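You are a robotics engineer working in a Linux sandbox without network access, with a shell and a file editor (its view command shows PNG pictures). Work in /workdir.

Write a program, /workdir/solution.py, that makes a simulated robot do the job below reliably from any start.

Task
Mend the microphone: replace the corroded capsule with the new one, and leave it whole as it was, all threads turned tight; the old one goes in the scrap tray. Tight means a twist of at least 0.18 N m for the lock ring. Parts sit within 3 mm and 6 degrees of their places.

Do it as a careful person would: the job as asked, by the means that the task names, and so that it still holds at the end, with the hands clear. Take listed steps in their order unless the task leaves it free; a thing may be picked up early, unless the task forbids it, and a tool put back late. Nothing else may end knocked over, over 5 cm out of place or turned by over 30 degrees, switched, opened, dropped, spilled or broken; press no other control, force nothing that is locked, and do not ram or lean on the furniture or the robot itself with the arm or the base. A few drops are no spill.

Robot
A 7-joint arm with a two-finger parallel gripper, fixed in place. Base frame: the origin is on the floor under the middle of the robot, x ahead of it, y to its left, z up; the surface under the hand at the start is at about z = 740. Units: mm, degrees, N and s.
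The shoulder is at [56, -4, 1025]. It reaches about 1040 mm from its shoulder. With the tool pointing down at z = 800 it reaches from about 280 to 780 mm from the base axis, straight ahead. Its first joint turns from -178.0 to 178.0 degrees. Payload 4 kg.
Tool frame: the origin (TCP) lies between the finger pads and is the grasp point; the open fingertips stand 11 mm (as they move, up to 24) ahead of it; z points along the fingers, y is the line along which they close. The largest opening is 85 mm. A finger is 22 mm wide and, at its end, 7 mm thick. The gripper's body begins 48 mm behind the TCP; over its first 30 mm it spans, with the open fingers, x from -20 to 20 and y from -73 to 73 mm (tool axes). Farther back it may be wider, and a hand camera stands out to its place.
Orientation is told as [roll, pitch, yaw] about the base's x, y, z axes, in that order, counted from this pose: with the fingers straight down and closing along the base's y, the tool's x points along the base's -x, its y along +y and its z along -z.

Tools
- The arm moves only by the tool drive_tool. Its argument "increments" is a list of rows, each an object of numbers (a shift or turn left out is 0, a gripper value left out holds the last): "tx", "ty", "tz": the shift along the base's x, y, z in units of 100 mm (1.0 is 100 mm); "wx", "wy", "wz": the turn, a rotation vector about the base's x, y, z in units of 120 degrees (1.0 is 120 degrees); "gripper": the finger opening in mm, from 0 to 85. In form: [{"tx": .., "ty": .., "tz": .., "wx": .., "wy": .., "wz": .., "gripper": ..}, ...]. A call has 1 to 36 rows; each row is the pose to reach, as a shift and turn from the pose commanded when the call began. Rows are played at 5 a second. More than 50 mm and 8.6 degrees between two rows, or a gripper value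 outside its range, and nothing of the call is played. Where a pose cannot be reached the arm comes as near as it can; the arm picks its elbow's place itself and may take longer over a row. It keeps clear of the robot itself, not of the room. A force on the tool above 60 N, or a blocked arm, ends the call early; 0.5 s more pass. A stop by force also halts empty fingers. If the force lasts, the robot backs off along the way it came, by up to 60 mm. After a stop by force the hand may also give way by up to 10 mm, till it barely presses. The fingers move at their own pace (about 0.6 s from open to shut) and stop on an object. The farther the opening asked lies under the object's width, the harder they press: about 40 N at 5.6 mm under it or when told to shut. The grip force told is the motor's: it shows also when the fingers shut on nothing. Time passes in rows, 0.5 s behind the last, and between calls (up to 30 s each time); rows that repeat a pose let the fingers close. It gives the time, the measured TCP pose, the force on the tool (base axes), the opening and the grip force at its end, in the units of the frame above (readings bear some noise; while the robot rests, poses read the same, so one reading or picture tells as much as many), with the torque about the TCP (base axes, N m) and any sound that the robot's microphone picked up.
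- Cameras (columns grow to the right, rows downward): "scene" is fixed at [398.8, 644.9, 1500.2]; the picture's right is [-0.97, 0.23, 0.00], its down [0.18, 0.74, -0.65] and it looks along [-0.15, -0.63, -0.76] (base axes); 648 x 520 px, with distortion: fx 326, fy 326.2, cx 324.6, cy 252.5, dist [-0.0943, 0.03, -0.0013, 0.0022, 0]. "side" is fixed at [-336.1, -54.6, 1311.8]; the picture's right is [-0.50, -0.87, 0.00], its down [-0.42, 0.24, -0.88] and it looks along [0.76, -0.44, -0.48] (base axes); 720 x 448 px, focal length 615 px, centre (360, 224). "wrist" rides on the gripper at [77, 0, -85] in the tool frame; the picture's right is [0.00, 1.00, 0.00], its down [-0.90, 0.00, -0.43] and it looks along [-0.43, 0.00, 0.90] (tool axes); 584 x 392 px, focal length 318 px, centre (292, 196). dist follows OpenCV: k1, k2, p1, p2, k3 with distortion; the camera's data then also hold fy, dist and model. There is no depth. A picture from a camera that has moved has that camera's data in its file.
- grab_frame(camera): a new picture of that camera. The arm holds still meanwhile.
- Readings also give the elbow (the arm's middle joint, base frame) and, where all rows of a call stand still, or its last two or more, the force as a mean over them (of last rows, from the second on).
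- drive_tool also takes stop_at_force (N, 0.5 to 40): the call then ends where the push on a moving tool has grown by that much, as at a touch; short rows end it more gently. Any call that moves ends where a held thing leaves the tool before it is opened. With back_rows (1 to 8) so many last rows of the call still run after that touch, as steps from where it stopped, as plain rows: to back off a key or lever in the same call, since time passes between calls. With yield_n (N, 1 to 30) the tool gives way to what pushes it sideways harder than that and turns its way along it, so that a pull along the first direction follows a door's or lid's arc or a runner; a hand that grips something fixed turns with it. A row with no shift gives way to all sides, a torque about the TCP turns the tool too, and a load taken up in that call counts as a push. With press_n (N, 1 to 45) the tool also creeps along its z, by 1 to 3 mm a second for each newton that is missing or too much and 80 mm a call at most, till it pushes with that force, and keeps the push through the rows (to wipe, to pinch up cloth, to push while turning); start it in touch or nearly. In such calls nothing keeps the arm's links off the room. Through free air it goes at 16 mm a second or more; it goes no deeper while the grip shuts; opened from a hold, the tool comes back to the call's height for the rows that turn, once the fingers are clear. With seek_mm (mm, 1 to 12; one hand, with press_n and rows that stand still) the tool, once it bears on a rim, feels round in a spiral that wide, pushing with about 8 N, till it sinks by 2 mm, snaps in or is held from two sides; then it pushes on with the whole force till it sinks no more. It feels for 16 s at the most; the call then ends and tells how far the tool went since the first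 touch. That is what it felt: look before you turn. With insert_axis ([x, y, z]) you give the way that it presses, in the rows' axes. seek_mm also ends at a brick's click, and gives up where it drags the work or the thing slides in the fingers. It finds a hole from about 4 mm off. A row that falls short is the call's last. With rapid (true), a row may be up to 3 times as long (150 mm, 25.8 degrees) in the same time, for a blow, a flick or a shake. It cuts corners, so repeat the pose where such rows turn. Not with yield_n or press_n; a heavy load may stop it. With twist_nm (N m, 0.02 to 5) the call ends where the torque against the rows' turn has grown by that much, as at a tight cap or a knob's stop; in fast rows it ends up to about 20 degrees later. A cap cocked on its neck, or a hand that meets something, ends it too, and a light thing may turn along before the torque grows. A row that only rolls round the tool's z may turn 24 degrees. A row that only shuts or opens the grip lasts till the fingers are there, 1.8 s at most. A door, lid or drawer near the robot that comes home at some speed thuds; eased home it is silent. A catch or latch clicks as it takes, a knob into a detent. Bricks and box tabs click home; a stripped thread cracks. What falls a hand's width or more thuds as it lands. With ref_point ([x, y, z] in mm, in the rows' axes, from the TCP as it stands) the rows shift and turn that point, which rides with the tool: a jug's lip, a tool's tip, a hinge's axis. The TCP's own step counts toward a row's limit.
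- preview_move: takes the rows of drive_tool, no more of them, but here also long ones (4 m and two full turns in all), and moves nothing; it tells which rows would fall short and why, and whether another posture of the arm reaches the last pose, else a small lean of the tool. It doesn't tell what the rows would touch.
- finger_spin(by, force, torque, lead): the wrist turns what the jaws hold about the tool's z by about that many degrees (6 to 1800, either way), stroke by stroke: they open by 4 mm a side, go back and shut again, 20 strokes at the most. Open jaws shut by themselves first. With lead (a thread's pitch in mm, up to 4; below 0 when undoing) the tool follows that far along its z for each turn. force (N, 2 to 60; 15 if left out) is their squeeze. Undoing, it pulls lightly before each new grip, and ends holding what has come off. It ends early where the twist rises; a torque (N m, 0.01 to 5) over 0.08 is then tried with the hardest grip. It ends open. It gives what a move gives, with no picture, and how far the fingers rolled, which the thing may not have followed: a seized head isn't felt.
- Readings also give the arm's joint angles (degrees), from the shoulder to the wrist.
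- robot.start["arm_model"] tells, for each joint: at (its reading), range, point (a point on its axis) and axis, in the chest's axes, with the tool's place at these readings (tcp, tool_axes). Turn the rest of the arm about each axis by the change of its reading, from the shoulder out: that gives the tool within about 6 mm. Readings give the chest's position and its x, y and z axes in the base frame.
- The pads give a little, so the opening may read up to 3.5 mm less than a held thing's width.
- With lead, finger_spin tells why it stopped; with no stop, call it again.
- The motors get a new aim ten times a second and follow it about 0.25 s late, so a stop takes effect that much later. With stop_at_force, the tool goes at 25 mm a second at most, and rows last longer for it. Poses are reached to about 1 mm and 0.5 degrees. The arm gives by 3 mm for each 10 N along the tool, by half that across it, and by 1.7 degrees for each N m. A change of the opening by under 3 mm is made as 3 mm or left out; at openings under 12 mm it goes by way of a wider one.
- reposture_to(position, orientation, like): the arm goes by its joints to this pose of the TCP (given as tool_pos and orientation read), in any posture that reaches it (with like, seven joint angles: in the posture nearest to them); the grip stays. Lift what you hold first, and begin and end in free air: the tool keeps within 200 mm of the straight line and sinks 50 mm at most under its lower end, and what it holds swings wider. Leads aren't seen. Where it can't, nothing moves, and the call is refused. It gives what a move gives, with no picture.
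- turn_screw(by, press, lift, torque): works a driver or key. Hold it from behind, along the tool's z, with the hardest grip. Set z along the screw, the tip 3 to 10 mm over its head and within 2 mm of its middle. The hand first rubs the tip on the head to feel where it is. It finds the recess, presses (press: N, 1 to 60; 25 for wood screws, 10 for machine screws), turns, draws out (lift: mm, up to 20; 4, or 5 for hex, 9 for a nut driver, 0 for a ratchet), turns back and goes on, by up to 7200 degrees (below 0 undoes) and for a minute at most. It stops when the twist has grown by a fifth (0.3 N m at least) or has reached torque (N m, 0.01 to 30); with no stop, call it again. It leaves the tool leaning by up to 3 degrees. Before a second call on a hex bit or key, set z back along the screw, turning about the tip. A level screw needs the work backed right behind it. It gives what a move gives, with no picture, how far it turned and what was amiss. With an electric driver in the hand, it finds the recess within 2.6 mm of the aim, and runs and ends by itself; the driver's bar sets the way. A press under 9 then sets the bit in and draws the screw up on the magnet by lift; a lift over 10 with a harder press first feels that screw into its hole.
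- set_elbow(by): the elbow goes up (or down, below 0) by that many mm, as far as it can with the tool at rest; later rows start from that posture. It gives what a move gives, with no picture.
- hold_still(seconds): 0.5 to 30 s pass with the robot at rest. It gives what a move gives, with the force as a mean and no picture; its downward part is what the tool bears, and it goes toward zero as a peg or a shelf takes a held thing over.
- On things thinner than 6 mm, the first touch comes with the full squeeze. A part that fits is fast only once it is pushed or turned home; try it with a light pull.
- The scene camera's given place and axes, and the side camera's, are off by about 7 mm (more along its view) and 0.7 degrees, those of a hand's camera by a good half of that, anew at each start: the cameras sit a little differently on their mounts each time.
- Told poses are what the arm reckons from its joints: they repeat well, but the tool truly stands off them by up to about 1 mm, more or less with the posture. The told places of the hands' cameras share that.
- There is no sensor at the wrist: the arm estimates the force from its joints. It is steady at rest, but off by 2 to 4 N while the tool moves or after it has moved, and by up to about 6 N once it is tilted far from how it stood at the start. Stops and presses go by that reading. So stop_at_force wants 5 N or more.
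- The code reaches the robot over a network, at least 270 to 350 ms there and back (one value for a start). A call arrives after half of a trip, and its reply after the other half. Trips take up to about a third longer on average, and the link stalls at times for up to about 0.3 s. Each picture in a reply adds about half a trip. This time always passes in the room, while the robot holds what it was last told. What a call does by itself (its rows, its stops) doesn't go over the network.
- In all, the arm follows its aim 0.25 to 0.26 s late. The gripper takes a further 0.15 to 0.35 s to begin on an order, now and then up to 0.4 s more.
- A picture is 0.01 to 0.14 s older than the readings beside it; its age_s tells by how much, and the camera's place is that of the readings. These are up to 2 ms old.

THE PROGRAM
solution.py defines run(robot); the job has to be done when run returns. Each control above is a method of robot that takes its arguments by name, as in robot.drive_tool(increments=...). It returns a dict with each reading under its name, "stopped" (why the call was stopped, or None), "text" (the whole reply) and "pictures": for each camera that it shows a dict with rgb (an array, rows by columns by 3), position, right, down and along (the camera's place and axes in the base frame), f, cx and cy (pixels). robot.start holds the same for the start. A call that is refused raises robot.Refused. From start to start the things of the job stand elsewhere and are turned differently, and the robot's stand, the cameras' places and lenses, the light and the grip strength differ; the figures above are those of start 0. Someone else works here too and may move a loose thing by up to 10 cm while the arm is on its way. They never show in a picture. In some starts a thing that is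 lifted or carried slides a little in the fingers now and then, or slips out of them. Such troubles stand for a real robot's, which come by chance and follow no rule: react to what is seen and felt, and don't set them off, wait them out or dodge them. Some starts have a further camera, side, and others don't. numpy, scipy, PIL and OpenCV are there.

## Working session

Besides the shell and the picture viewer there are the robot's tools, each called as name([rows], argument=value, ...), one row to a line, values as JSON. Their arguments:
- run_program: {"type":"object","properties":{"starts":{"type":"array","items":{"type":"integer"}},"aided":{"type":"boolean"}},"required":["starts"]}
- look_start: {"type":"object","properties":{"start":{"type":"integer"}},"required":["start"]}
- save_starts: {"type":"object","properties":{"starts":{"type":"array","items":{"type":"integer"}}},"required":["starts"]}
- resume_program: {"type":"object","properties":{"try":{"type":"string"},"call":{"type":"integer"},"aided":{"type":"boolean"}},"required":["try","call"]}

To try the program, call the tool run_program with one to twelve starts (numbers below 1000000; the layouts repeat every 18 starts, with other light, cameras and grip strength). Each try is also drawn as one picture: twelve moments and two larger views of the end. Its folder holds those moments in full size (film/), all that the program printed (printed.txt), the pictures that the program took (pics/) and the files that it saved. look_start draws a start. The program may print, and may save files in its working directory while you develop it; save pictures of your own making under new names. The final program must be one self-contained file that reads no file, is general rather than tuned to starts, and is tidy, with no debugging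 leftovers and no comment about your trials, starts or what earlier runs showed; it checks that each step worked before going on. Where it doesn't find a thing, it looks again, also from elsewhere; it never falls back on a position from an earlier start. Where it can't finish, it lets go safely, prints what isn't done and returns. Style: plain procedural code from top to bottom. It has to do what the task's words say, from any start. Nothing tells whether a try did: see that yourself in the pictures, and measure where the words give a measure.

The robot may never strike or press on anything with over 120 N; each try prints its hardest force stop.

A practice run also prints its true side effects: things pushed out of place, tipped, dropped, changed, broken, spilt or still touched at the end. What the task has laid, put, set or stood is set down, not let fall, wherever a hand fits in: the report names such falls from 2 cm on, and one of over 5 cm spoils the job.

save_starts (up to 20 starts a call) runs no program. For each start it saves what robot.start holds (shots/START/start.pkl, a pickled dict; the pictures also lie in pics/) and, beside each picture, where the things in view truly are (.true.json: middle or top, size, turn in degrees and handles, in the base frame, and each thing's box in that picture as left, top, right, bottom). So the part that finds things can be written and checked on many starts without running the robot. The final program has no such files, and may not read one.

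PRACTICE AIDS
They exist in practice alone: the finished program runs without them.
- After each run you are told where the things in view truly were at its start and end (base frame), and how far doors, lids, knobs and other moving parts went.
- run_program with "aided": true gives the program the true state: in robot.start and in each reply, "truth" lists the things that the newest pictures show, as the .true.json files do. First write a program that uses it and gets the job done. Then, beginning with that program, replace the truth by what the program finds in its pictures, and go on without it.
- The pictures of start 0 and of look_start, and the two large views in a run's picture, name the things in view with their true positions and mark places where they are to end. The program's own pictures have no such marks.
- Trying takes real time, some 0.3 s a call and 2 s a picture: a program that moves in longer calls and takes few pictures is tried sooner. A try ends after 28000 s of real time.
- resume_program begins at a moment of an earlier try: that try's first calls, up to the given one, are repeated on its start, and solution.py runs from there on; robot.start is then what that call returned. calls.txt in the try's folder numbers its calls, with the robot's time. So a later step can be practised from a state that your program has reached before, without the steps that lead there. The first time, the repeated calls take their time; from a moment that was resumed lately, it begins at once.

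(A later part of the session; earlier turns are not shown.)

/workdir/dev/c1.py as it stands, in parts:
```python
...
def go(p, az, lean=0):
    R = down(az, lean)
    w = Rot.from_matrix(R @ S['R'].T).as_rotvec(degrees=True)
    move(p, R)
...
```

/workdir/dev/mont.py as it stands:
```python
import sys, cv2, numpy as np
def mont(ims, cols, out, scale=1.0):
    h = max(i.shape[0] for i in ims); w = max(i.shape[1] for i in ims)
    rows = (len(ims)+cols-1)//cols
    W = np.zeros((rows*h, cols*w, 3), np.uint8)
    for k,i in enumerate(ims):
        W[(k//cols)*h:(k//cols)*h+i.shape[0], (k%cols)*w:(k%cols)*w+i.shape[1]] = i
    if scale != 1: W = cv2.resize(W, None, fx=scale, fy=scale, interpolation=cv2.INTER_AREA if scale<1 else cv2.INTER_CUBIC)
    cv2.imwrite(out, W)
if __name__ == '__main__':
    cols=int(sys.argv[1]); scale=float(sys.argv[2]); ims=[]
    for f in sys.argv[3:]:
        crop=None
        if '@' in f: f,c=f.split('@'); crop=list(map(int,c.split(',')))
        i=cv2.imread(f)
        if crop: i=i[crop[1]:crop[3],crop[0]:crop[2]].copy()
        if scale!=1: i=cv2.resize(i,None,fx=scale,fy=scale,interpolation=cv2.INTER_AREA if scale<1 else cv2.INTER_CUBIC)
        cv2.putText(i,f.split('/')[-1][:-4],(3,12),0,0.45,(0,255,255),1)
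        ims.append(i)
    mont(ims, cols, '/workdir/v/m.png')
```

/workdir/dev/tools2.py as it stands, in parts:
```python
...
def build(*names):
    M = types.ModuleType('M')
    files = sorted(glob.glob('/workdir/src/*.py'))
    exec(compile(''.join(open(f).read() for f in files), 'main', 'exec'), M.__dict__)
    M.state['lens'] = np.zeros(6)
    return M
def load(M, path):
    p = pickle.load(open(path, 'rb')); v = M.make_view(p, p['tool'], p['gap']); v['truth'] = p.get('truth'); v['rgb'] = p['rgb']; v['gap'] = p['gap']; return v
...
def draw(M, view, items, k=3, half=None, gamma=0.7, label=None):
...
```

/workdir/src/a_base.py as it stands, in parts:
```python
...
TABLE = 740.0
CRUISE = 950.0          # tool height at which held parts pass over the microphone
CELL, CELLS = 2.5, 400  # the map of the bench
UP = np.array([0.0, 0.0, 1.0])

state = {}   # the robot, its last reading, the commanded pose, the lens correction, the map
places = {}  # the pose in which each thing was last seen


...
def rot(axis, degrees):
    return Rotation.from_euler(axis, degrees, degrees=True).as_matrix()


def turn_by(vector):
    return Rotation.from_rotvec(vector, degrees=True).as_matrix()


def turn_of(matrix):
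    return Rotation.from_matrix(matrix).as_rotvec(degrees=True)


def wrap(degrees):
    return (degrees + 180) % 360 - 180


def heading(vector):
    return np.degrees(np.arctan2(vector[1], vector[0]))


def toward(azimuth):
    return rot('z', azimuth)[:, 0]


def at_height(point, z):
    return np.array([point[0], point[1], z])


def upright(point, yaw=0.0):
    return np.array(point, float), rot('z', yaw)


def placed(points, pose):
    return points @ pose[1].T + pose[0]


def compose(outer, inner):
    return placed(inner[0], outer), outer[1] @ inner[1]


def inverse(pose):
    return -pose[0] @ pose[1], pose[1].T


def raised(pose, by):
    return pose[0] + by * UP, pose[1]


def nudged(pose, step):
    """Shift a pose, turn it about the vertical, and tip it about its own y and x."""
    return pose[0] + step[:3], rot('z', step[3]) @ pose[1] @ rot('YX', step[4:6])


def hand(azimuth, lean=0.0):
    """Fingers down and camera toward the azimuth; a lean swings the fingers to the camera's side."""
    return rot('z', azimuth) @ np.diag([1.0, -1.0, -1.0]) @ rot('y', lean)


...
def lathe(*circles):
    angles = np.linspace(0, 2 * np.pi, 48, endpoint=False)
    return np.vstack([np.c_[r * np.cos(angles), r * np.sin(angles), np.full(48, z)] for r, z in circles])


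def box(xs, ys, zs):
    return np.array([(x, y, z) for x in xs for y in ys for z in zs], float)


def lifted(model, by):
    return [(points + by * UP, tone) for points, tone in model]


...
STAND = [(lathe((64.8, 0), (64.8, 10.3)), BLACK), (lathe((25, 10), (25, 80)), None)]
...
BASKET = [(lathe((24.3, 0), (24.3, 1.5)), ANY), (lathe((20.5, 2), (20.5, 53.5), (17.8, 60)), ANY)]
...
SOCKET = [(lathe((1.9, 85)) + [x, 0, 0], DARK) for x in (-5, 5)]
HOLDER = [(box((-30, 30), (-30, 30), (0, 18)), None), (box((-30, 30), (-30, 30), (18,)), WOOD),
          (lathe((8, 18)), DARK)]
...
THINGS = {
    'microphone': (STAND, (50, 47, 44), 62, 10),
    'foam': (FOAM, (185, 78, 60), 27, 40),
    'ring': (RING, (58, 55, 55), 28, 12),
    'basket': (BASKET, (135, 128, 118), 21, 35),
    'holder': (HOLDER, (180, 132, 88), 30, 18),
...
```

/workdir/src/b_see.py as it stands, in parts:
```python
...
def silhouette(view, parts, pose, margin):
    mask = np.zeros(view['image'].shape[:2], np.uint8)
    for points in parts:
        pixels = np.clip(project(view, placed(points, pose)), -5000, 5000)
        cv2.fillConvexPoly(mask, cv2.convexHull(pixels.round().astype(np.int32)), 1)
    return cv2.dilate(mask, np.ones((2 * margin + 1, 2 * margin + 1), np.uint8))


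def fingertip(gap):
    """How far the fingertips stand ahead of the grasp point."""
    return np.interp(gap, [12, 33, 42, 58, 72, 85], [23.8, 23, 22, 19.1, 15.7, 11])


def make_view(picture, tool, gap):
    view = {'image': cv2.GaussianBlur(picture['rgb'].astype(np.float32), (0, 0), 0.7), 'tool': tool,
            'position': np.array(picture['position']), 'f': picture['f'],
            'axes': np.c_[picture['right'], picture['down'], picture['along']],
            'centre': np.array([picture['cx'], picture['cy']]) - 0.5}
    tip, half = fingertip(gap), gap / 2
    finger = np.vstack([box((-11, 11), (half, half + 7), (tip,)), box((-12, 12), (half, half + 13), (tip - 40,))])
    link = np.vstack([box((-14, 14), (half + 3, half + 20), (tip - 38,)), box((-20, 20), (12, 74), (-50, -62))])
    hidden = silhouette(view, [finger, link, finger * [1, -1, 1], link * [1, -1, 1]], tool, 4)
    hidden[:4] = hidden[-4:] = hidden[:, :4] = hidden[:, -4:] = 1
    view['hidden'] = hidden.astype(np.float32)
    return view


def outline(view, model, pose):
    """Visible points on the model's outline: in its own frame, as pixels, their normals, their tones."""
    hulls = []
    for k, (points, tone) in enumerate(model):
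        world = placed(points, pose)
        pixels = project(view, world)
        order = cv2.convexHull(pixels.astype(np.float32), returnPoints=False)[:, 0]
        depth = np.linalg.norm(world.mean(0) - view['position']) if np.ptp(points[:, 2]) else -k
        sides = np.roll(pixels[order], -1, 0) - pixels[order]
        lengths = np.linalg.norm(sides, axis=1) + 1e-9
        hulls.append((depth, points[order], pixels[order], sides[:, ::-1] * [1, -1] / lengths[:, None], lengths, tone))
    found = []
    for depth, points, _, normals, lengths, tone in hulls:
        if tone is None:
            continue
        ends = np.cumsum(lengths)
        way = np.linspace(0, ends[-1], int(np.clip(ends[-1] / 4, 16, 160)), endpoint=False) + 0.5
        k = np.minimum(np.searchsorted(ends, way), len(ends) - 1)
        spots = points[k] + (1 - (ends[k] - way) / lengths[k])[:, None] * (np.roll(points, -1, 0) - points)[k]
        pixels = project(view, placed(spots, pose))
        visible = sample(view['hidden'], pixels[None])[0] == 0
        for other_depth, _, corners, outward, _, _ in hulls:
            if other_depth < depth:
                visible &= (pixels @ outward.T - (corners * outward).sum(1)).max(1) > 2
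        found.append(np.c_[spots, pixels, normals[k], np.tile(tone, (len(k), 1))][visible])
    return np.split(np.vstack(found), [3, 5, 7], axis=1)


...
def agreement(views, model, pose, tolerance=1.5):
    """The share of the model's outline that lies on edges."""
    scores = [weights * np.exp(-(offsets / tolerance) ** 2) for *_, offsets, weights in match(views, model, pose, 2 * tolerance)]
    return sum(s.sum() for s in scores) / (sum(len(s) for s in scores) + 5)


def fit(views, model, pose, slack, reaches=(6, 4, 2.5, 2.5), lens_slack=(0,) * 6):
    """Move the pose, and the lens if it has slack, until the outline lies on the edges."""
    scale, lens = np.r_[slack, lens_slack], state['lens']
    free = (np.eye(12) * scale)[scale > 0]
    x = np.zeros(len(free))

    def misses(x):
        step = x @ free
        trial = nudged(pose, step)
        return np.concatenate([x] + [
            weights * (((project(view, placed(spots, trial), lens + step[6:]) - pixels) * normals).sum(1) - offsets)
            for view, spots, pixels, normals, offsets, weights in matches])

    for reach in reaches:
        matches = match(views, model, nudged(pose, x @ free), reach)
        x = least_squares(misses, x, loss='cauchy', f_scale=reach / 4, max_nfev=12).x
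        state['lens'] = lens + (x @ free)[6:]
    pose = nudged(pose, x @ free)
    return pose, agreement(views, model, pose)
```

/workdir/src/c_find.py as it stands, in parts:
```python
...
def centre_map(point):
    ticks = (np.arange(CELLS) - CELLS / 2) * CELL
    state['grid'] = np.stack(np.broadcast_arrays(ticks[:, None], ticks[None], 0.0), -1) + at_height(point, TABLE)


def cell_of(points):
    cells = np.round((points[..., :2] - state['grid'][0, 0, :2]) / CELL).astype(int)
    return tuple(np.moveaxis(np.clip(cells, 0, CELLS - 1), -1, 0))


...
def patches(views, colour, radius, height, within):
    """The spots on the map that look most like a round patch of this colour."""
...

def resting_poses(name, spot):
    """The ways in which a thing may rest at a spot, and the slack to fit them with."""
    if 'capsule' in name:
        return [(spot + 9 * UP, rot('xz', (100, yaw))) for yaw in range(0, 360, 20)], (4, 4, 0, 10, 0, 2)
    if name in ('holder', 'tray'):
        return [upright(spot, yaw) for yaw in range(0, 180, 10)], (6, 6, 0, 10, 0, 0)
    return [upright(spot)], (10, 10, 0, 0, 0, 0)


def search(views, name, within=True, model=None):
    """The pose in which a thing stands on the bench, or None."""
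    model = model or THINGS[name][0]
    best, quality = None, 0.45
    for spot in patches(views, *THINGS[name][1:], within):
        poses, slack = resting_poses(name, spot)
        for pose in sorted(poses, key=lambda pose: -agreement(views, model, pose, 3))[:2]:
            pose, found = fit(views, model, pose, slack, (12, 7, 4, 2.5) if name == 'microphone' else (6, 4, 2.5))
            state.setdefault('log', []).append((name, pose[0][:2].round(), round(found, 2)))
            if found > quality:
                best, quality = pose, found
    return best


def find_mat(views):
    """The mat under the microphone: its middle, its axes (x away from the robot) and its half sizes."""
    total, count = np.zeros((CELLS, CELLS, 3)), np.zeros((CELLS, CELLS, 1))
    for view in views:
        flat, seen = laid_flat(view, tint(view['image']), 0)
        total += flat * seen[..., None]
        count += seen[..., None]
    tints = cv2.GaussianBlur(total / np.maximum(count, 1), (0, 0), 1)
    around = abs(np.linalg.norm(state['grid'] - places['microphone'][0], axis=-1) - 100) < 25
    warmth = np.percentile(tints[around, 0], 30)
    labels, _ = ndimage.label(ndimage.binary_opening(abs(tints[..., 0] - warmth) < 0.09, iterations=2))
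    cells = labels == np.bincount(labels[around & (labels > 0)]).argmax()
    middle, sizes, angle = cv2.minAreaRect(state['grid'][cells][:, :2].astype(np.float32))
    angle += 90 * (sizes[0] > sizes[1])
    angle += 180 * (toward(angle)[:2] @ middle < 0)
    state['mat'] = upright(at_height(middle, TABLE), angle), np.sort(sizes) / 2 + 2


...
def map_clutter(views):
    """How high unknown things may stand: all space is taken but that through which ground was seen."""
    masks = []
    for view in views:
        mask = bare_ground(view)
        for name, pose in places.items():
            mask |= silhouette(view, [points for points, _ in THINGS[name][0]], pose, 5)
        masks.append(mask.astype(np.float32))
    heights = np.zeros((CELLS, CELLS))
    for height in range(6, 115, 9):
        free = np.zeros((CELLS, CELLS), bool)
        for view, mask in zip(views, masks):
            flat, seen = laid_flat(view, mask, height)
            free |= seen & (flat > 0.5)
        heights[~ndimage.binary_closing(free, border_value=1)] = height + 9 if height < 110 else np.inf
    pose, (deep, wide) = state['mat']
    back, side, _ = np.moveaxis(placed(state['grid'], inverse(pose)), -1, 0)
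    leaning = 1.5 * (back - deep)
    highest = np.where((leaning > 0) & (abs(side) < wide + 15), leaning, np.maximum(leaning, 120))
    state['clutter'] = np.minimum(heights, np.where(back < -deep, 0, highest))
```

View /workdir/v/m.png

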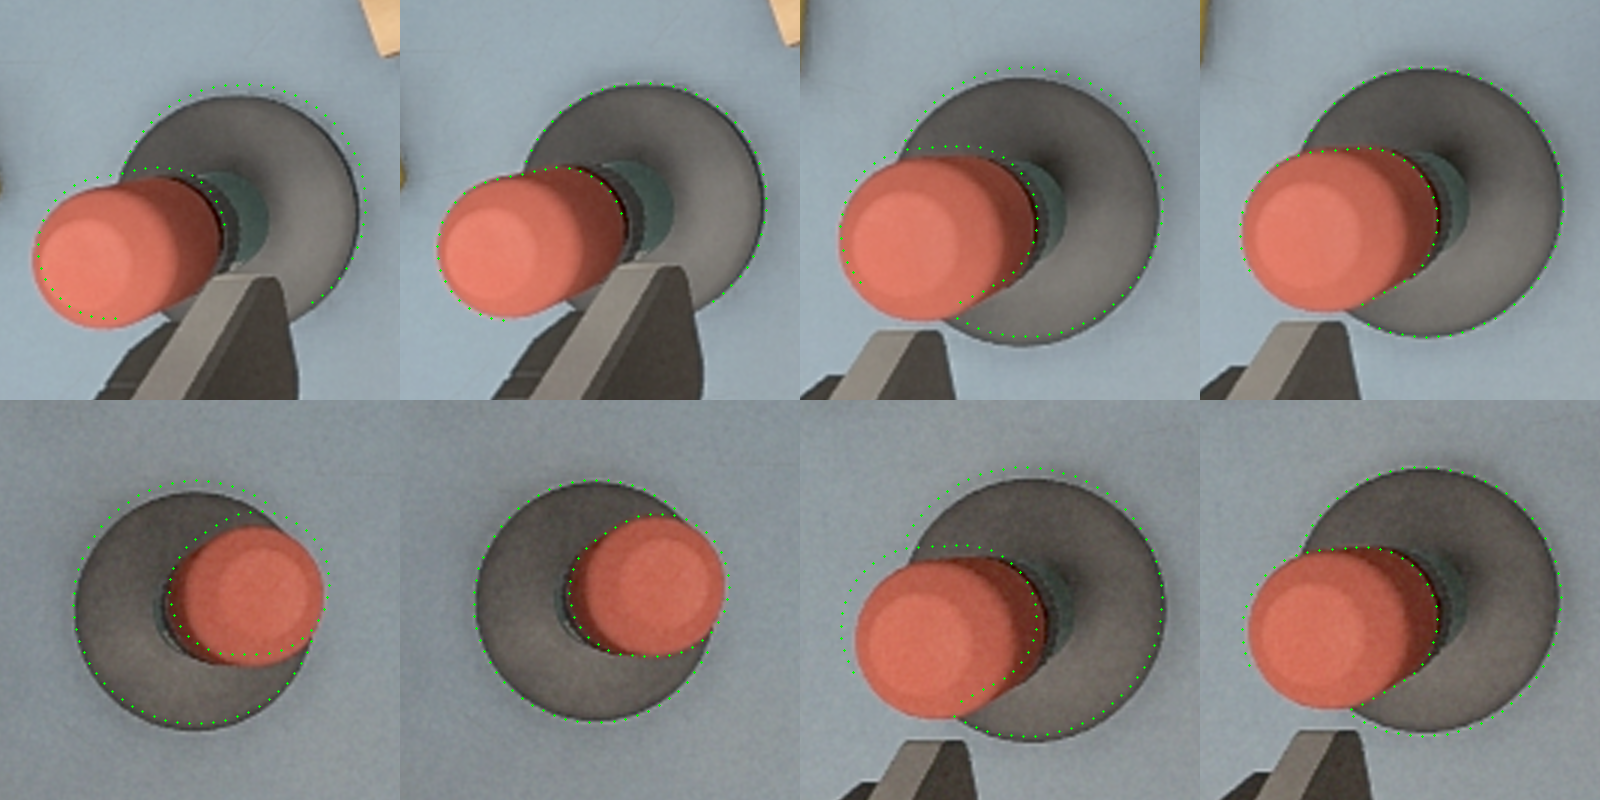

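```bash
cd /workdir/src && python - <<'E'
s=open('c_find.py').read()
s=s.replace("""    return [upright(spot)], (10, 10, 0, 0, 0, 0)
""","""    steps = np.linspace(-0.45, 0.45, 7) * THINGS[name][2]
    return [upright(spot + [x, y, 0]) for x in steps for y in steps], (10, 10, 0, 0, 0, 0)
""")
s=s.replace("(12, 7, 4, 2.5) if name == 'microphone' else (6, 4, 2.5))","(7, 4, 2.5))")
open('c_find.py','w').write(s)
s=open('a_base.py').read()
s=s.replace("(STAND, (50, 47, 44), 62, 10)","(STAND, (60, 56, 53), 62, 10)")
open('a_base.py','w').write(s)
E
cd ../dev; python t6.py 1 7 8 11
```

```text
1 [('microphone', array([ -26., -322.]), np.float64(0.17)), ('microphone', array([ -18., -313.]), np.float64(0.15)), ('microphone', array([-176., -474.]), np.float64(0.12)), ('microphone', array([-186., -485.]), np.float64(0.12)), ('microphone', array([ 385., -303.]), np.float64(0.89)), ('microphone', array([ 385., -303.]), np.float64(0.89)), ('microphone', array([ 190., -140.]), np.float64(0.2)), ('microphone', array([ 182., -148.]), np.float64(0.18)), ('microphone', array([ 528., -560.]), np.float64(0.3)), ('microphone', array([ 528., -560.]), np.float64(0.3))]
  mat [ 397.9 -291.8  740. ] -45.0 [186.7 203.5]
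   holder (array([ 0.6, -0.7]), np.float64(180.0)) [0.93, 0.93, 0.19, 0.19, 0.29, 0.29]
   tray (array([-0.5, -0.5]), np.float64(180.0)) [0.79, 0.79]
   new capsule (array([ 0.3, -1. ]), np.float64(-1.0)) [0.71, 0.71, 0.27, 0.33, 0.31, 0.32, 0.32, 0.28, 0.35, 0.31]
   times 1.5 0.8
7 [('microphone', array([213., -82.]), np.float64(0.18)), ('microphone', array([260., -72.]), np.float64(0.15)), ('microphone', array([  75., -222.]), np.float64(0.16)), ('microphone', array([  84., -214.]), np.float64(0.16)), ('microphone', array([ 516., -246.]), np.float64(0.92)), ('microphone', array([ 516., -246.]), np.float64(0.92)), ('microphone', array([ 765., -272.]), np.float64(0.18)), ('microphone', array([ 746., -273.]), np.float64(0.15)), ('microphone', array([ 679., -406.]), np.float64(0.34)), ('microphone', array([ 665., -373.]), np.float64(0.32))]
  mat [ 502.4 -184.5  740. ] -45.0 [185.8 202.6]
   holder (array([-0.6,  1.1]), np.float64(-90.0)) [0.95, 0.95, 0.18, 0.18, 0.15, 0.15, 0.09, 0.09]
   tray (array([-1.7, -0.2]), np.float64(180.0)) [0.85, 0.85]
   new capsule (array([-0.9,  0.3]), np.float64(-1.0)) [0.65, 0.68, 0.35, 0.35, 0.3, 0.36, 0.29, 0.29, 0.32, 0.31]
   times 1.5 0.5
8 [('microphone', array([ -23., -270.]), np.float64(0.14)), ('microphone', array([ -23., -279.]), np.float64(0.15)), ('microphone', array([ 251., -156.]), np.float64(0.11)), ('microphone', array([ 244., -150.]), np.float64(0.1)), ('microphone', array([ 163., -619.]), np.float64(0.9)), ('microphone', array([ 163., -619.]), np.float64(0.9)), ('microphone', array([ 546., -138.]), np.float64(0.07)), ('microphone', array([ 503., -130.]), np.float64(0.03)), ('microphone', array([ 650., -316.]), np.float64(0.14)), ('microphone', array([ 644., -342.]), np.float64(0.15))]
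  mat [ 174.9 -587.6  740. ] -90.0 [185.7 203.2]
   holder (array([ 0.9, -0.8]), np.float64(-180.0)) [0.92, 0.92, 0.24, 0.24, 0.43, 0.43, 0.32, 0.32, 0.2, 0.19]
   tray (array([-0.3,  0.9]), np.float64(-180.0)) [0.72, 0.71]
   new capsule (array([ 1.1, -1.1]), np.float64(1.0)) [0.81, 0.81, 0.38, 0.22, 0.38, 0.35, 0.3, 0.31]
   times 1.4 0.6
11 [('microphone', array([297.,  -4.]), np.float64(0.07)), ('microphone', array([307.,   5.]), np.float64(0.06)), ('microphone', array([ 477., -287.]), np.float64(0.8)), ('microphone', array([ 477., -287.]), np.float64(0.8)), ('microphone', array([ 723., -362.]), np.float64(0.32)), ('microphone', array([ 713., -323.]), np.float64(0.2)), ('microphone', array([ 201., -101.]), np.float64(0.13)), ('microphone', array([ 197., -142.]), np.float64(0.11)), ('microphone', array([ 608., -476.]), np.float64(0.24)), ('microphone', array([ 578., -466.]), np.float64(0.21))]
  mat [ 468.7 -221.3  740. ] -45.0 [186.7 203.5]
   holder (array([1.1, 0.6]), np.float64(-90.0)) [0.9, 0.9, 0.13, 0.13, 0.17, 0.17, 0.08, 0.08, 0.21, 0.21]
   tray (array([1.1, 1. ]), np.float64(-180.0)) [0.78, 0.78]
   new capsule (array([2.4, 1.2]), np.float64(-1.0)) [0.67, 0.58, 0.25, 0.25, 0.28, 0.3, 0.27, 0.32, 0.32, 0.3]
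   times 1.4 0.5
```

View /workdir/v/m.png

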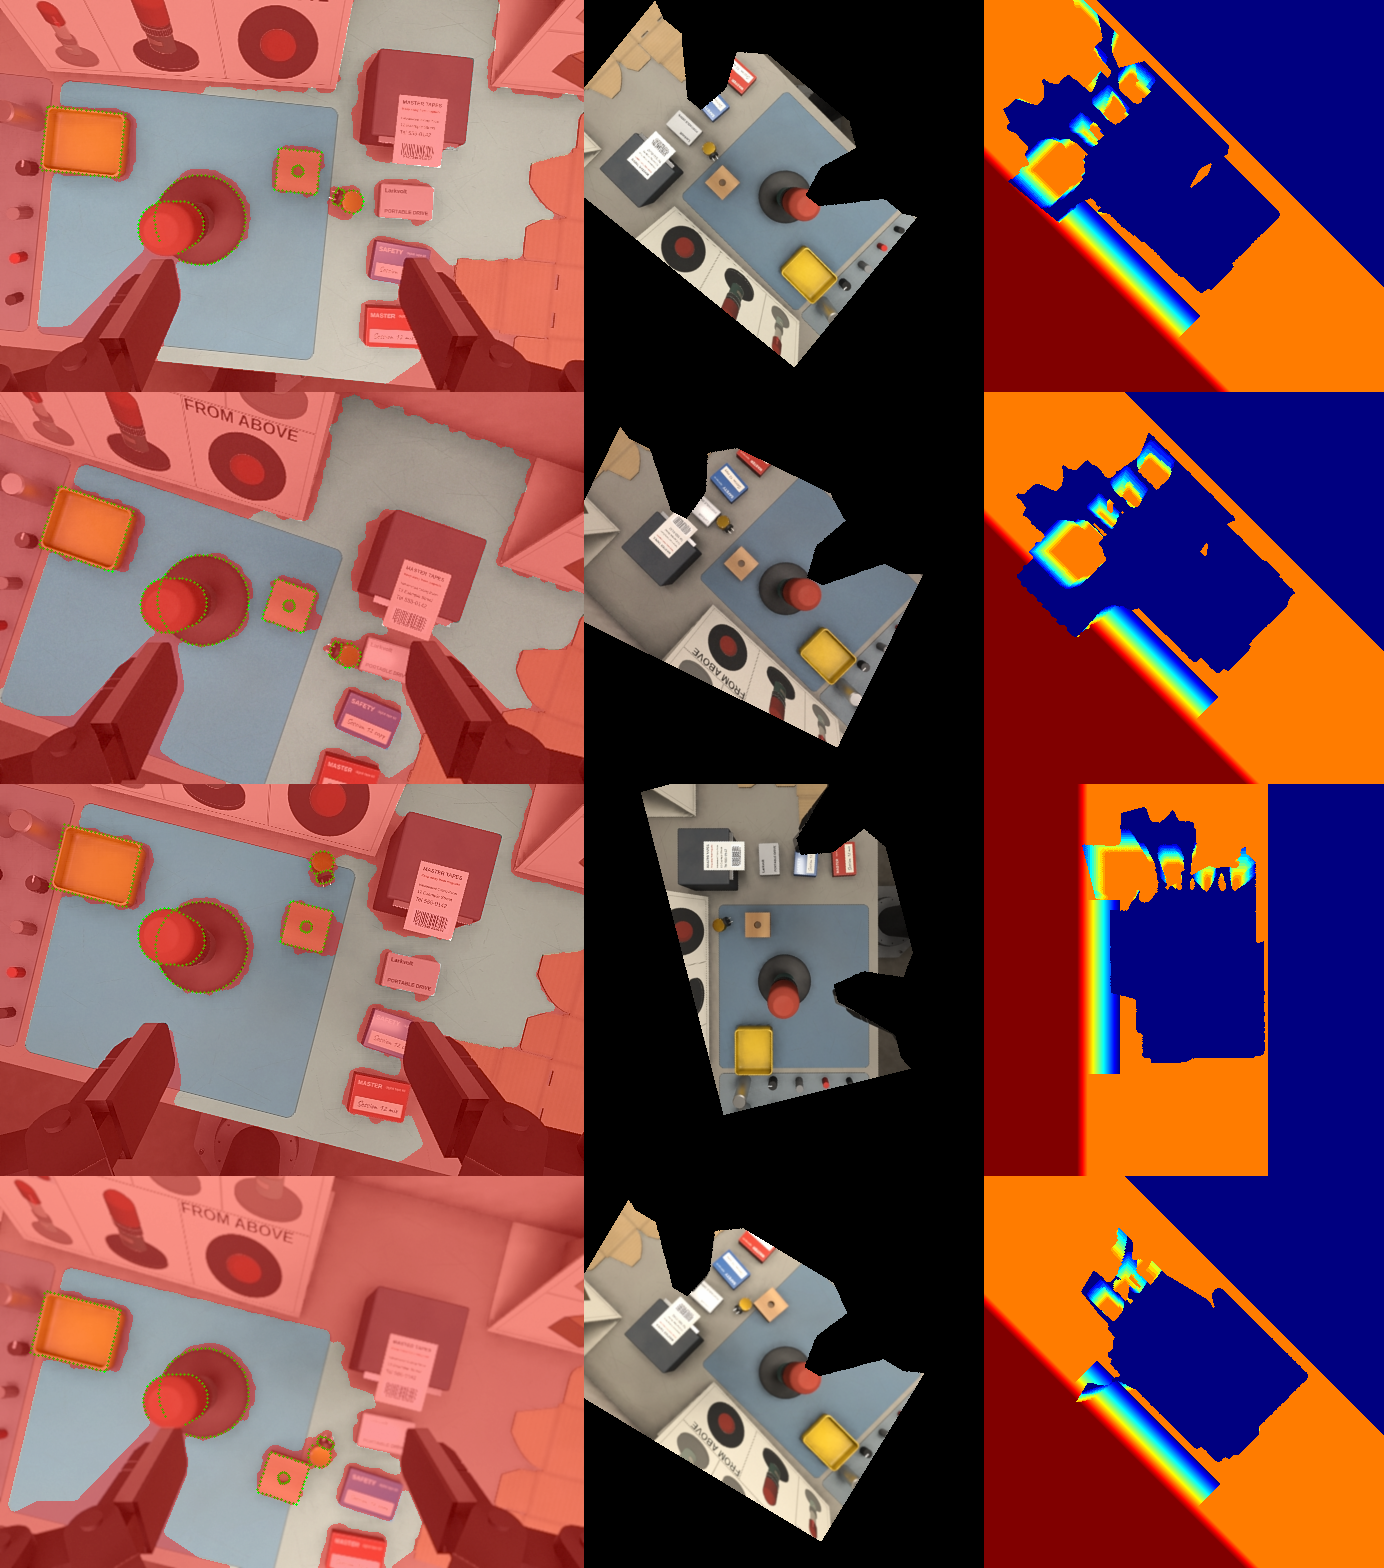

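```bash
cd /workdir
grep -h -i "spin\|pop\|snap" runs/004_start0/printed.txt runs/005_start0/printed.txt runs/006_start0/printed.txt runs/009_start0/printed.txt | cut -c1-520 | head -24; grep -h "^in \|^press\|^pull" runs/009_start0/printed.txt | cut -c1-330
```

```text
spin t 63.8 p [225.5, -388.5, 837.1] o [1.3, -0.1, -60.1] F [1.5, -0.3, -2.3] M [0.16, 0.36, -0.08] gap 72.0 0.1 stop None j7 144.0 ['mean force: [1.83, -0.2, -2.51]', 'fingers rolled: -180.0', 'strokes: 2']
spin t 85.6 p [225.3, -387.8, 838.0] o [0.3, 0.3, -59.9] F [2.2, -1.8, -1.9] M [0.32, 0.38, -0.05] gap 72.0 0.1 stop None j7 146.7 ['mean force: [2.21, -1.67, -1.89]', 'fingers rolled: -180.0', 'strokes: 2']
spin t 107.1 p [225.3, -387.6, 838.8] o [0.4, 0.2, -60.0] F [3.6, -1.5, -3.9] M [0.25, 0.66, -0.01] gap 72.0 0.0 stop None j7 149.4 ['mean force: [3.72, -1.6, -3.89]', 'fingers rolled: -180.0', 'strokes: 2']
spin t 129.1 p [226.1, -388.9, 839.4] o [0.5, 0.3, -59.7] F [1.7, -0.7, -2.5] M [0.11, 0.29, -0.06] gap 72.0 0.0 stop None j7 152.2 ['mean force: [1.69, -0.41, -2.34]', 'fingers rolled: -180.0', 'strokes: 2']
spin t 151.2 p [225.4, -387.3, 840.5] o [-0.4, 0.8, -59.5] F [1.8, 0.6, -1.4] M [-0.03, 0.47, 0.01] gap 72.0 0.0 stop None j7 153.5 ['mean force: [1.7, 0.55, -1.37]', 'fingers rolled: -180.0', 'strokes: 2']
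spin t 172.7 p [226.4, -389.0, 841.2] o [-0.4, 0.7, -58.9] F [2.2, 0.3, -1.2] M [-0.04, 0.39, 0.03] gap 72.0 0.1 stop None j7 153.9 ['mean force: [2.21, 0.31, -1.19]', 'fingers rolled: -180.0', 'strokes: 2']
spin t 192.1 p [225.0, -387.6, 847.7] o [-0.6, 0.8, -59.1] F [1.0, -0.5, -3.2] M [0.01, 0.23, -0.18] gap 58.0 39.5 stop it has come off its thread and is still held j7 154.2 ['fingers rolled: -180.0', 'strokes: 2', 'stopped: it has come off its thread and is still held']
up t 286.4 p [225.8, -388.0, 870.0] o [0.3, 0.0, -164.9] F [3.2, 1.6, 0.0] M [0.15, 0.55, -0.19] gap 12.0 40.2 stop None j7 61.8 ['mean force: [2.55, 1.6, -2.43]', 'heard: pop']
press t 430.3 p [226.3, -388.0, 860.2] o [0.2, -0.2, -165.0] F [-1.9, 2.2, 22.4] M [0.44, 0.31, 0.04] gap 12.0 39.9 stop  j7 47.3 ['heard: snap']
spin t 506.7 p [226.0, -388.3, 838.0] o [-0.3, -0.2, -60.4] F [2.6, -1.1, -2.2] M [0.05, 0.49, 0.0] gap 72.0 0.1 stop  j7 -133.6 ['fingers rolled: 540.0', 'strokes: 4']
spin t 552.5 p [226.1, -388.2, 838.2] o [-0.5, 0.2, -60.8] F [1.8, -0.8, -2.3] M [0.09, 0.41, -0.03] gap 72.0 0.1 stop  j7 -130.1 ['fingers rolled: 540.0', 'strokes: 4']
spin t 565.1 p [226.1, -388.2, 838.3] o [-0.5, 0.2, -69.3] F [2.5, -2.1, -0.8] M [0.36, 0.41, -0.04] gap 72.0 0.2 stop the twist at the wrist rose to the torque asked for j7 -137.4 ['fingers rolled: 1.0', 'strokes: 2']
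in t 427.6 p [225.7, -387.9, 869.8] o [0.1, -0.1, -165.1] F [2.1, -0.4, -1.3] M [-0.01, 0.35, -0.01] gap 12.0 40.3 stop stopped in row 1: the force on the tool changed by as much as was asked; the commanded pose now lies on the ro j7 48.1 []
press t 430.3 p [226.3, -388.0, 860.2] o [0.2, -0.2, -165.0] F [-1.9, 2.2, 22.4] M [0.44, 0.31, 0.04] gap 12.0 39.9 stop  j7 47.3 ['heard: snap']
pull t 432.3 p [226.3, -388.0, 860.2] o [0.2, -0.2, -165.1] F [0.2, 0.5, 14.7] M [0.34, 0.36, 0.11] gap 12.0 39.9 stop  j7 47.3 []
pull t 433.9 p [226.3, -388.0, 860.2] o [0.2, -0.2, -165.1] F [-0.6, 0.3, 13.7] M [0.43, 0.44, 0.08] gap 12.0 39.7 stop  j7 47.3 []
in t 453.1 p [225.8, -387.7, 855.9] o [0.0, 0.1, 120.2] F [1.8, -1.5, -1.6] M [0.3, 0.36, -0.02] gap 41.2 39.3 stop stopped in row 1: the force on the tool changed by as much as was asked; the commanded pose now lies on the ro j7 -15.6 []
in t 470.4 p [225.5, -387.8, 838.5] o [0.0, 0.1, 120.2] F [1.8, -0.8, -1.0] M [0.16, 0.38, 0.05] gap 58.0 39.5 stop stopped in row 3: the force on the tool changed by as much as was asked; the commanded pose now lies on the ro j7 -17.2 []
```

```bash
cd /workdir/src && python - <<'E'
s=open('a_base.py').read()
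s=s.replace('''    """Shift a pose, turn it about the vertical, and tip it about its own y and x."""
    return pose[0] + step[:3], rot('z', step[3]) @ pose[1] @ rot('YX', step[4:6])
''','''    """Shift a pose, turn it about the outer axes, and turn it about its own."""
    return pose[0] + step[:3], turn_by(step[3:6]) @ pose[1] @ turn_by(step[6:9])


def distance(pose, other):
    return np.linalg.norm(pose[0] - other[0])
''')
s=s.replace("CRUISE = 950.0 ","CRUISE = 945.0 ")
s=s.replace('''state = {}   # the robot, its last reading, the commanded pose, the lens correction, the map
places = {}  # the pose in which each thing was last seen
''','''state = {}   # the robot and its last reading, what the hand holds, the lens correction, the map
places = {}  # the things that stand on the bench, each with its last seen pose or None
fitted = []  # the parts that are on the microphone, the outermost last
''')
s+='''SEAT = {'old capsule': 110, 'new capsule': 110, 'basket': 80, 'ring': 72, 'foam': 94}  # heights on the microphone
GRIP = {'old capsule': (10, 12), 'new capsule': (10, 12), 'basket': (46, 41), 'ring': (24, 58), 'foam': (32, 58)}  # height, width
IN_HOLDER = 42  # the height of a capsule's middle when it stands in the holder

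# How far a fit may go: three shifts, three turns about outer axes, three about the thing's own.
SLIDING = (8, 8, 0, 0, 0, 0, 0, 0, 0)
TURNING = (6, 6, 0, 0, 0, 10, 0, 0, 0)
LYING = (4, 4, 0, 0, 0, 10, 2, 0, 0)


def model_of(name):
    """A thing's model, with what it carries just now."""
    if name == 'holder' and state['holder filled']:
        return HOLDER[:2]
    if name != 'microphone':
        return THINGS[name][0]
    if not fitted:
        return STAND + SOCKET
    top = 'basket' if fitted[-1] == 'ring' else fitted[-1]
    collar = [(lathe((29, 72), (29, 88)), None)] if 'ring' in fitted else []
    return STAND + collar + lifted(BASKET[1:] if top == 'basket' else THINGS[top][0], SEAT[top])


def slack_of(name):
    if 'capsule' in name:
        return LYING
    keyed = name in ('holder', 'tray') or name == 'microphone' and 'basket' not in fitted
    return TURNING if keyed else SLIDING


def fingertip(gap):
    """How far the fingertips stand ahead of the grasp point."""
    return np.interp(gap, [12, 33, 42, 58, 72, 85], [23.8, 23, 22, 19.1, 15.7, 11])


def finger_parts(gap):
    tip, half = fingertip(gap), gap / 2
    finger = np.vstack([box((-11, 11), (half, half + 7), (tip,)), box((-12, 12), (half, half + 13), (tip - 40,))])
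    link = np.vstack([box((-14, 14), (half + 3, half + 20), (tip - 38,)), box((-20, 20), (12, 58 + gap / 5.3), (-48, -62))])
    return [finger, link, finger * [1, -1, 1], link * [1, -1, 1]]


def hand_points(gap):
    """Points all over the fingers, the knuckles, the camera and the wrist, in the tool's frame."""
    parts = finger_parts(gap) + [box((-20, 20), (-70, 70), (-60, -95)), box((60, 102), (-18, 18), (-76, -115)),
                                 box((30, 87), (-48, 48), (-136, -175))]
    shares = np.linspace(0, 1, 8)[:, None, None, None]
    points = [(part[:, None] + shares * (part - part[:, None])).reshape(-1, 3) for part in parts]
    points += [lathe((48, z))[::3] for z in range(-78, -370, -18)]
    return np.unique(np.vstack(points).round(), axis=0)
'''
open('a_base.py','w').write(s)

s=open('b_see.py').read()
i=s.index('def fingertip'); j=s.index('def outline')
s=s[:i]+'''def make_view(picture, tool, gap):
    view = {'image': cv2.GaussianBlur(picture['rgb'].astype(np.float32), (0, 0), 0.7), 'tool': tool,
            'position': np.array(picture['position']), 'f': picture['f'],
            'axes': np.c_[picture['right'], picture['down'], picture['along']],
            'centre': np.array([picture['cx'], picture['cy']]) - 0.5}
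    hidden = silhouette(view, finger_parts(gap), tool, 4)
    hidden[:4] = hidden[-4:] = hidden[:, :4] = hidden[:, -4:] = 1
    view['fingers'] = hidden.astype(np.float32)
    if state['held']:
        hidden |= silhouette(view, [points for points, _ in model_of(state['held'])], compose(tool, state['hold']), 10)
    view['hidden'] = hidden.astype(np.float32)
    return view


def look():
    picture = state['robot'].grab_frame(camera='wrist')['pictures']['wrist']
    return make_view(picture, tool_pose(), state['reading']['finger_gap'])


'''+s[j:]
s=s.replace("np.eye(12)","np.eye(15)").replace("step[6:])","step[9:])").replace("(x @ free)[6:]","(x @ free)[9:]")
open('b_see.py','w').write(s)

s=open('c_find.py').read()
i=s.index('def resting_poses'); j=s.index('def find_mat')
s=s[:i]+'''def resting_poses(name, spot):
    """Some of the poses in which a thing may rest near a spot."""
    if 'capsule' in name:
        return [(spot + 9 * UP, rot('xz', (100, yaw))) for yaw in range(0, 360, 20)]
    if name in ('holder', 'tray'):
        return [upright(spot, yaw) for yaw in range(0, 180, 10)]
    steps = np.linspace(-0.45, 0.45, 7) * THINGS[name][2]
    return [upright(spot + [x, y, 0]) for x in steps for y in steps]


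def search(views, name, within=True):
    """The pose in which a thing rests on the bench, or None."""
    model, best, quality = model_of(name), None, 0.48
    for spot in patches(views, *THINGS[name][1:], within):
        for pose in sorted(resting_poses(name, spot), key=lambda pose: -agreement(views, model, pose, 3))[:2]:
            pose, found = fit(views, model, pose, slack_of(name), (7, 4, 2.5))
            if found > quality:
                best, quality = pose, found
    return best


'''+s[j:]
s=s.replace('''    angle += 90 * (sizes[0] > sizes[1])
    angle += 180 * (toward(angle)[:2] @ middle < 0)
    state['mat'] = upright(at_height(middle, TABLE), angle), np.sort(sizes) / 2 + 2
''','''    quarters = round((heading(middle) - angle) / 90)
    state['mat'] = upright(at_height(middle, TABLE), angle + 90 * quarters), np.roll(sizes, quarters) / 2


def off_mat(points):
    """How far points lie outside the mat; below zero on it."""
    pose, halves = state['mat']
    return (abs(placed(points, inverse(pose))[..., :2]) - halves).max(-1)
''')
s=s.replace('''        for name, pose in places.items():
            mask |= silhouette(view, [points for points, _ in THINGS[name][0]], pose, 5)
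''','''        for name, pose in places.items():
            if pose:
                mask |= silhouette(view, [points for points, _ in model_of(name)], pose, 6)
''')
i=s.index("    highest = ")
s=s[:i]+'''    highest = np.where(off_mat(state['grid']) < 5, 25, np.maximum(leaning, 120) * (back > -deep))
    card = np.maximum(leaning, 0) * (abs(side) < wide + 15)
    state['clutter'] = np.where(card > 0, card, np.minimum(heights, highest))


def free_room(but):
    """For each height, in steps of 5, the distance from each cell to what stands there; below zero inside it."""
    heights = state['clutter'].copy()
    solids = [placed(points, pose) for name, pose in places.items() if pose and name not in but for points, _ in model_of(name)]
    if state['holder filled'] and 'holder' not in but:
        solids.append(placed(lathe((17, 0), (17, 59)), places['holder']))
    for points in solids:
        mask = np.zeros((CELLS, CELLS), np.uint8)
        cv2.fillConvexPoly(mask, cv2.convexHull(np.stack(cell_of(points)[::-1], -1).astype(np.int32)), 1)
        heights = np.maximum(heights, mask * (points[:, 2].max() - TABLE + 2))
    layers = [np.uint8(heights > level) for level in range(0, 330, 5)]
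    return CELL * np.array([cv2.distanceTransform(1 - taken, cv2.DIST_L2, 5).clip(0, 99)
                            - cv2.distanceTransform(taken, cv2.DIST_L2, 5).clip(0, 99) for taken in layers])


def clearance(room, points, pose):
    world = placed(points, pose)
    levels = np.clip((world[:, 2] - TABLE) // 5, 0, len(room) - 1).astype(int)
    return room[(levels,) + cell_of(world)].min()
'''
open('c_find.py','w').write(s)
E
cat > d_move.py <<'E'


# ---------------------------------------------------------------- moving

def tool_pose():
    reading = state['reading']
    return np.array(reading['tool_pos'], float), rot('xyz', reading['orientation']) @ hand(180)


def measure_arm(start):
    joints = np.array(start['arm_model']['point'], float)
    state['shoulder'] = at_height(joints[0], joints[1, 2]) @ np.array(start['chest axes']) + start['chest position']
    state['links'] = [np.linalg.norm(a - b) for a, b in
                      ((joints[1], joints[3]), (joints[3], joints[5]), (joints[5], start['arm_model']['tcp']))]


def outward(point):
    """The azimuth in which the arm points to get there."""
    return heading(point - state['shoulder'])


def wrist_of(tool):
    return tool[0] - state['links'][2] * tool[1][:, 2] - state['shoulder']


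def swing_and_azimuth(rotation):
    """Split a tool's rotation into a lean and the camera's azimuth without that lean."""
    axis = np.cross(-UP, rotation[:, 2])
    swing = axis * np.degrees(np.arccos(np.clip(-rotation[2, 2], -1, 1))) / (np.linalg.norm(axis) + 1e-12)
    return swing, heading(turn_by(-swing) @ rotation[:, 0])


def comfortable(tool):
    """Whether the arm, elbow up, takes this pose well inside the ranges of its joints."""
    upper, lower, _ = state['links']
    wrist = wrist_of(tool)
    span = np.linalg.norm(wrist)
    if not 290 < span < upper + lower - 20 or np.hypot(*wrist[:2]) < 220:
        return False
    rise = np.arcsin(wrist[2] / span) - np.arccos((span ** 2 + lower ** 2 - upper ** 2) / (2 * span * lower))
    forearm = np.cos(rise) * toward(heading(wrist)) + np.sin(rise) * UP
    hinge = np.cross(tool[1][:, 2], forearm)
    bend = np.degrees(np.arccos(forearm @ tool[1][:, 2]))
    roll = np.degrees(np.arctan2(hinge @ tool[1][:, 0], hinge @ tool[1][:, 1]))
    twist = wrap(swing_and_azimuth(tool[1])[1] - outward(tool[0]))
    return 22 < bend < 108 and max(abs(roll), abs(twist)) < 163 and abs(roll - twist) < 100


def eased(tool):
    """The pose with the fingers swung outward as far as the arm needs to reach it."""
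    point, rotation = tool
    for _ in range(100):
        if np.linalg.norm(wrist_of((point, rotation))) < sum(state['links'][:2]) - 16:
            break
        rotation = turn_by(0.5 * toward(outward(point) - 90)) @ rotation
    return point, rotation


def drive(poses, gap=None, **options):
    """Play poses as rows, each a step from where the tool is."""
    point, rotation = tool_pose()
    rows = []
    for to, turned in poses:
        steps = np.r_[(to - point) / 100, turn_of(turned @ rotation.T) / 120]
        rows.append(dict(zip(('tx', 'ty', 'tz', 'wx', 'wy', 'wz'), steps.tolist())))
        if gap is not None:
            rows[-1]['gripper'] = float(gap)
    state['reading'] = state['robot'].drive_tool(increments=rows, **options)
    return state['reading']


def move(goal, step=30.0, **options):
    """A short, straight move."""
    point, rotation = tool_pose()
    shift, turn = goal[0] - point, turn_of(goal[1] @ rotation.T)
    count = int(np.clip(np.ceil(max(np.linalg.norm(shift) / step, np.linalg.norm(turn) / 7)), 1, 36))
    return drive([(point + share * shift, turn_by(share * turn) @ rotation)
                  for share in np.arange(1, count + 1) / count], **options)


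def rise(by, **options):
    return move(raised(tool_pose(), by), **options)


def settle(goal):
    """Move in free air until the tool stands closely at the goal."""
    for _ in range(4):
        now = tool_pose()
        if distance(now, goal) < 0.3 and np.linalg.norm(turn_of(goal[1] @ now[1].T)) < 0.25:
            break
        move(goal)


def set_gap(gap):
    return drive([tool_pose()] * 3, gap)['finger_gap']


def travel(goal, gap=None):
    """Go up, across with the hand upright and the wrist turning within its range, and down to the goal."""
    start = tool_pose()
    (swing, azimuth), (last_swing, last_azimuth) = swing_and_azimuth(start[1]), swing_and_azimuth(goal[1])
    roll = state['reading']['joint angles'][6]
    twist = roll + wrap(azimuth - outward(start[0]) - roll)
    last_twist = wrap(last_azimuth - outward(goal[0]))
    above, over = (at_height(pose[0], max(pose[0][2], CRUISE)) for pose in (start, goal))
    stops = [(start[0], swing, twist), (above, swing, twist), (above, 0 * swing, twist),
             (over, 0 * swing, last_twist), (over, last_swing, last_twist), (goal[0], last_swing, last_twist)]
    if np.linalg.norm((goal[0] - start[0])[:2]) < 20 and abs(twist - last_twist) < 15 and np.linalg.norm(swing - last_swing) < 15:
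        stops = [stops[0], stops[-1]]
    poses = []
    for (point, swing, twist), (to, next_swing, next_twist) in zip(stops, stops[1:]):
        turn = np.linalg.norm(next_swing - swing) + abs(next_twist - twist) + abs(wrap(outward(to) - outward(point)))
        count = int(max(np.linalg.norm(to - point) / 30, turn / 6.5) + 0.97)
        for share in np.arange(1, count + 1) / max(count, 1):
            here = point + share * (to - point)
            poses.append(eased((here, turn_by(swing + share * (next_swing - swing))
                                @ hand(outward(here) + twist + share * (next_twist - twist)))))
    poses = poses or [eased(goal)]
    for first in range(0, len(poses), 24):
        move(poses[first]) if np.linalg.norm(turn_of(poses[first][1] @ tool_pose()[1].T)) > 8.4 else None
        if drive(poses[first:first + 24], gap)['stopped']:
            raise RuntimeError('the arm was stopped on its way: ' + state['reading']['stopped'])


def descend(goal, force=8.0):
    """Go down to the goal, slowly at the end; tell how far above it something was touched, or None."""
    for height, step in ((8, 8.0), (0, 2.0)):
        if tool_pose()[0][2] - goal[0][2] > height + 1 and move(raised(goal, height), step, stop_at_force=force)['stopped']:
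            return tool_pose()[0][2] - goal[0][2]
    return None
E
cat > e_job.py <<'E'


# ---------------------------------------------------------------- keeping track of the bench

def look_from(point, azimuth, lean=0.0):
    travel((point, hand(azimuth, lean)))
    return look()


def overview(pose, spread=1.0):
    """High pictures of the bench around a pose whose x points away from the robot."""
    spots = [(-110, -150 * spread, 360), (50, 0, 360), (-110, 150 * spread, 360)]
    if (tool_pose()[0] - pose[0]) @ pose[1][:, 1] > 0:
        spots.reverse()
    return [look_from(placed(np.array(spot), pose), heading(pose[1][:, 0]), 25) for spot in spots]


def find_microphone():
    """Look along the bench for the microphone, and learn from it how the camera sits on the hand."""
    first = outward(tool_pose()[0])
    for turn in (0, 30, -30, 60, -60, 95, -95, 130, -130):
        azimuth = np.clip(first + turn, -160, 160)
        view = look_from(at_height(state['shoulder'] + 430 * toward(azimuth), TABLE + 400), azimuth, 25)
        centre_map(view['position'])
        pose = search([view], 'microphone')
        if not pose:
            continue
        centre_map(pose[0])
        views = overview(upright(pose[0], outward(pose[0])))
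        pose, quality = fit(views, model_of('microphone'), pose, SLIDING, (12, 7, 4, 2.5), (4, 4, 4, 0.5, 0.5, 0.5))
        state['lens'] = np.zeros(6)
        if quality < 0.55:
            continue
        azimuth, near = outward(pose[0]), []
        for twist, height, aside in ((0, 220, 0), (45, 280, 70), (135, 190, 0), (-45, 190, 0), (-135, 280, -70), (-135, 190, 0)):
            spot = pose[0] + height * UP + aside * toward(azimuth + twist + 90)
            near.append(look_from(spot, azimuth + twist, 0 if twist else 25))
        pose, quality = fit(near, model_of('microphone'), pose, SLIDING, (14, 8, 4, 2.5), (4, 4, 4, 0.5, 0.5, 0.5))
        if quality > 0.7:
            places['microphone'] = pose
            find_mat(views)
            centre_map(state['mat'][0][0])
            return
        state['lens'] = np.zeros(6)
    raise RuntimeError('the microphone was not found')


def survey(spread=1.0):
    """Find every thing anew and map what stands around."""
    views = overview(state['mat'][0], spread)
    for name, pose in places.items():
        found, quality = fit(views, model_of(name), pose, slack_of(name), (4, 2.5)) if pose else (None, 0)
        if quality < 0.5:
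            found = search(views, name, off_mat(state['grid']) < 160 * spread)
        places[name] = found
    state['views'] = views
    map_clutter(views)


def locate(name):
    """Measure a thing's pose closely from two sides; search for it if it is not where it was."""
    for spread in (1.0, 1.0, 1.8, 0.3, None):
        if places[name]:
            spot = places[name][0]
            top = max(points[:, 2].max() for points, _ in model_of(name))
            height = TABLE + top + 40 if name == 'microphone' and not state['held'] else CRUISE
            side = 90 if state['reading']['joint angles'][6] > 0 else -90
            views = [look_from(at_height(spot, height), outward(spot) + twist) for twist in (side, -side)]
            pose = places[name]
            if name == 'microphone' and 'basket' not in fitted:
                pose = fit(views, STAND, pose, SLIDING)[0]
                pose = max((upright(pose[0], yaw) for yaw in range(0, 180, 6)),
                           key=lambda pose: agreement(views, model_of(name)[2:], pose, 2))
            pose, quality = fit(views, model_of(name), pose, slack_of(name))
            if quality > 0.5 and distance(pose, places[name]) < 8:
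                places[name] = pose
                return views
        if spread:
            survey(spread)
    raise RuntimeError(f'the {name} was not found')


def spots_on_mat(margin, spacing=8):
    spots = state['grid'][::spacing, ::spacing].reshape(-1, 3)
    return spots[off_mat(spots) < -margin]


def workable(tool):
    return comfortable(tool) and comfortable(raised(tool, 50))


# ---------------------------------------------------------------- holding things

def close_on(name, pose, tool, width):
    """Go down around a thing and grip it; on a miss, open and go back up."""
    opening = state['reading']['finger_gap']
    settle(raised(tool, tool_pose()[0][2] - tool[0][2]))
    touched = descend(tool)
    if touched is None or touched < 2:
        settle(tool) if touched is None else None
        if abs(set_gap(0) - width) < 4:
            state['held'], state['hold'] = name, compose(inverse(tool_pose()), pose)
            state['hold'][0][1] = 0
            state['width'] = width
            return True
        set_gap(opening)
    rise(50)
    return False


def pick_up(name, tool, opening, width):
    """Take a thing off the bench, after a last look from just above it."""
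    grasp = compose(inverse(places[name]), tool)
    travel(raised(tool, 50), opening)
    pose, quality = fit([look()], model_of(name), places[name], slack_of(name)[:6] + (0, 0, 0))
    if quality < 0.4 or distance(pose, places[name]) > 5 or not close_on(name, pose, compose(pose, grasp), width):
        return False
    del places[name]
    return True


def still_held():
    if abs(drive([tool_pose()])['finger_gap'] - state['width']) < 4:
        return True
    places[state['held']], state['held'] = None, None
    return False


def measure_hold(view, slack):
    """See how the held thing sits between the fingers."""
    point, rotation = view['tool']
    view = dict(view, hidden=view['fingers'], position=(view['position'] - point) @ rotation, axes=rotation.T @ view['axes'])
    pose, quality = fit([view], model_of(state['held']), state['hold'], slack, (14, 8, 4, 2.5))
    if quality > 0.45:
        state['hold'] = pose


def let_go(opening):
    set_gap(opening)
    state['held'] = None
    rise(50)


def set_down(tool, opening):
    """Lower the held thing onto the bench, where the tool's pose would leave it, and let go."""
    travel(raised(tool, 25))
    if not still_held():
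        return
    descend(raised(tool, -5), 6)
    name = state['held']
    point, rotation = compose(tool_pose(), state['hold'])
    places[name] = (at_height(point, TABLE + 9), rot('xz', (100, heading(rotation[:, 0])))) if 'capsule' in name \
        else upright(at_height(point, TABLE), heading(rotation[:, 0]))
    let_go(opening)


# ---------------------------------------------------------------- the loose capsule

def capsule_grasp(pose, turn, lean, along):
    """The tool's pose around a lying capsule, the pads so far along it from the middle of its disc."""
    pins = heading(-pose[1][:, 2])
    rotation = hand(pins + turn, lean)
    aside = -6.5 * lean / 55
    reach = 23.2 + ((11 - abs(aside) + 2 * abs(aside)) * abs(np.sin(np.radians(lean))) - 6.3) / np.cos(np.radians(lean))
    return pose[0] + along * toward(pins) - rotation @ [aside, 0, 46.4 - reach if False else 23.2 - (6.3 - 0) * 0], rotation
E
```

```text
(no output)
```

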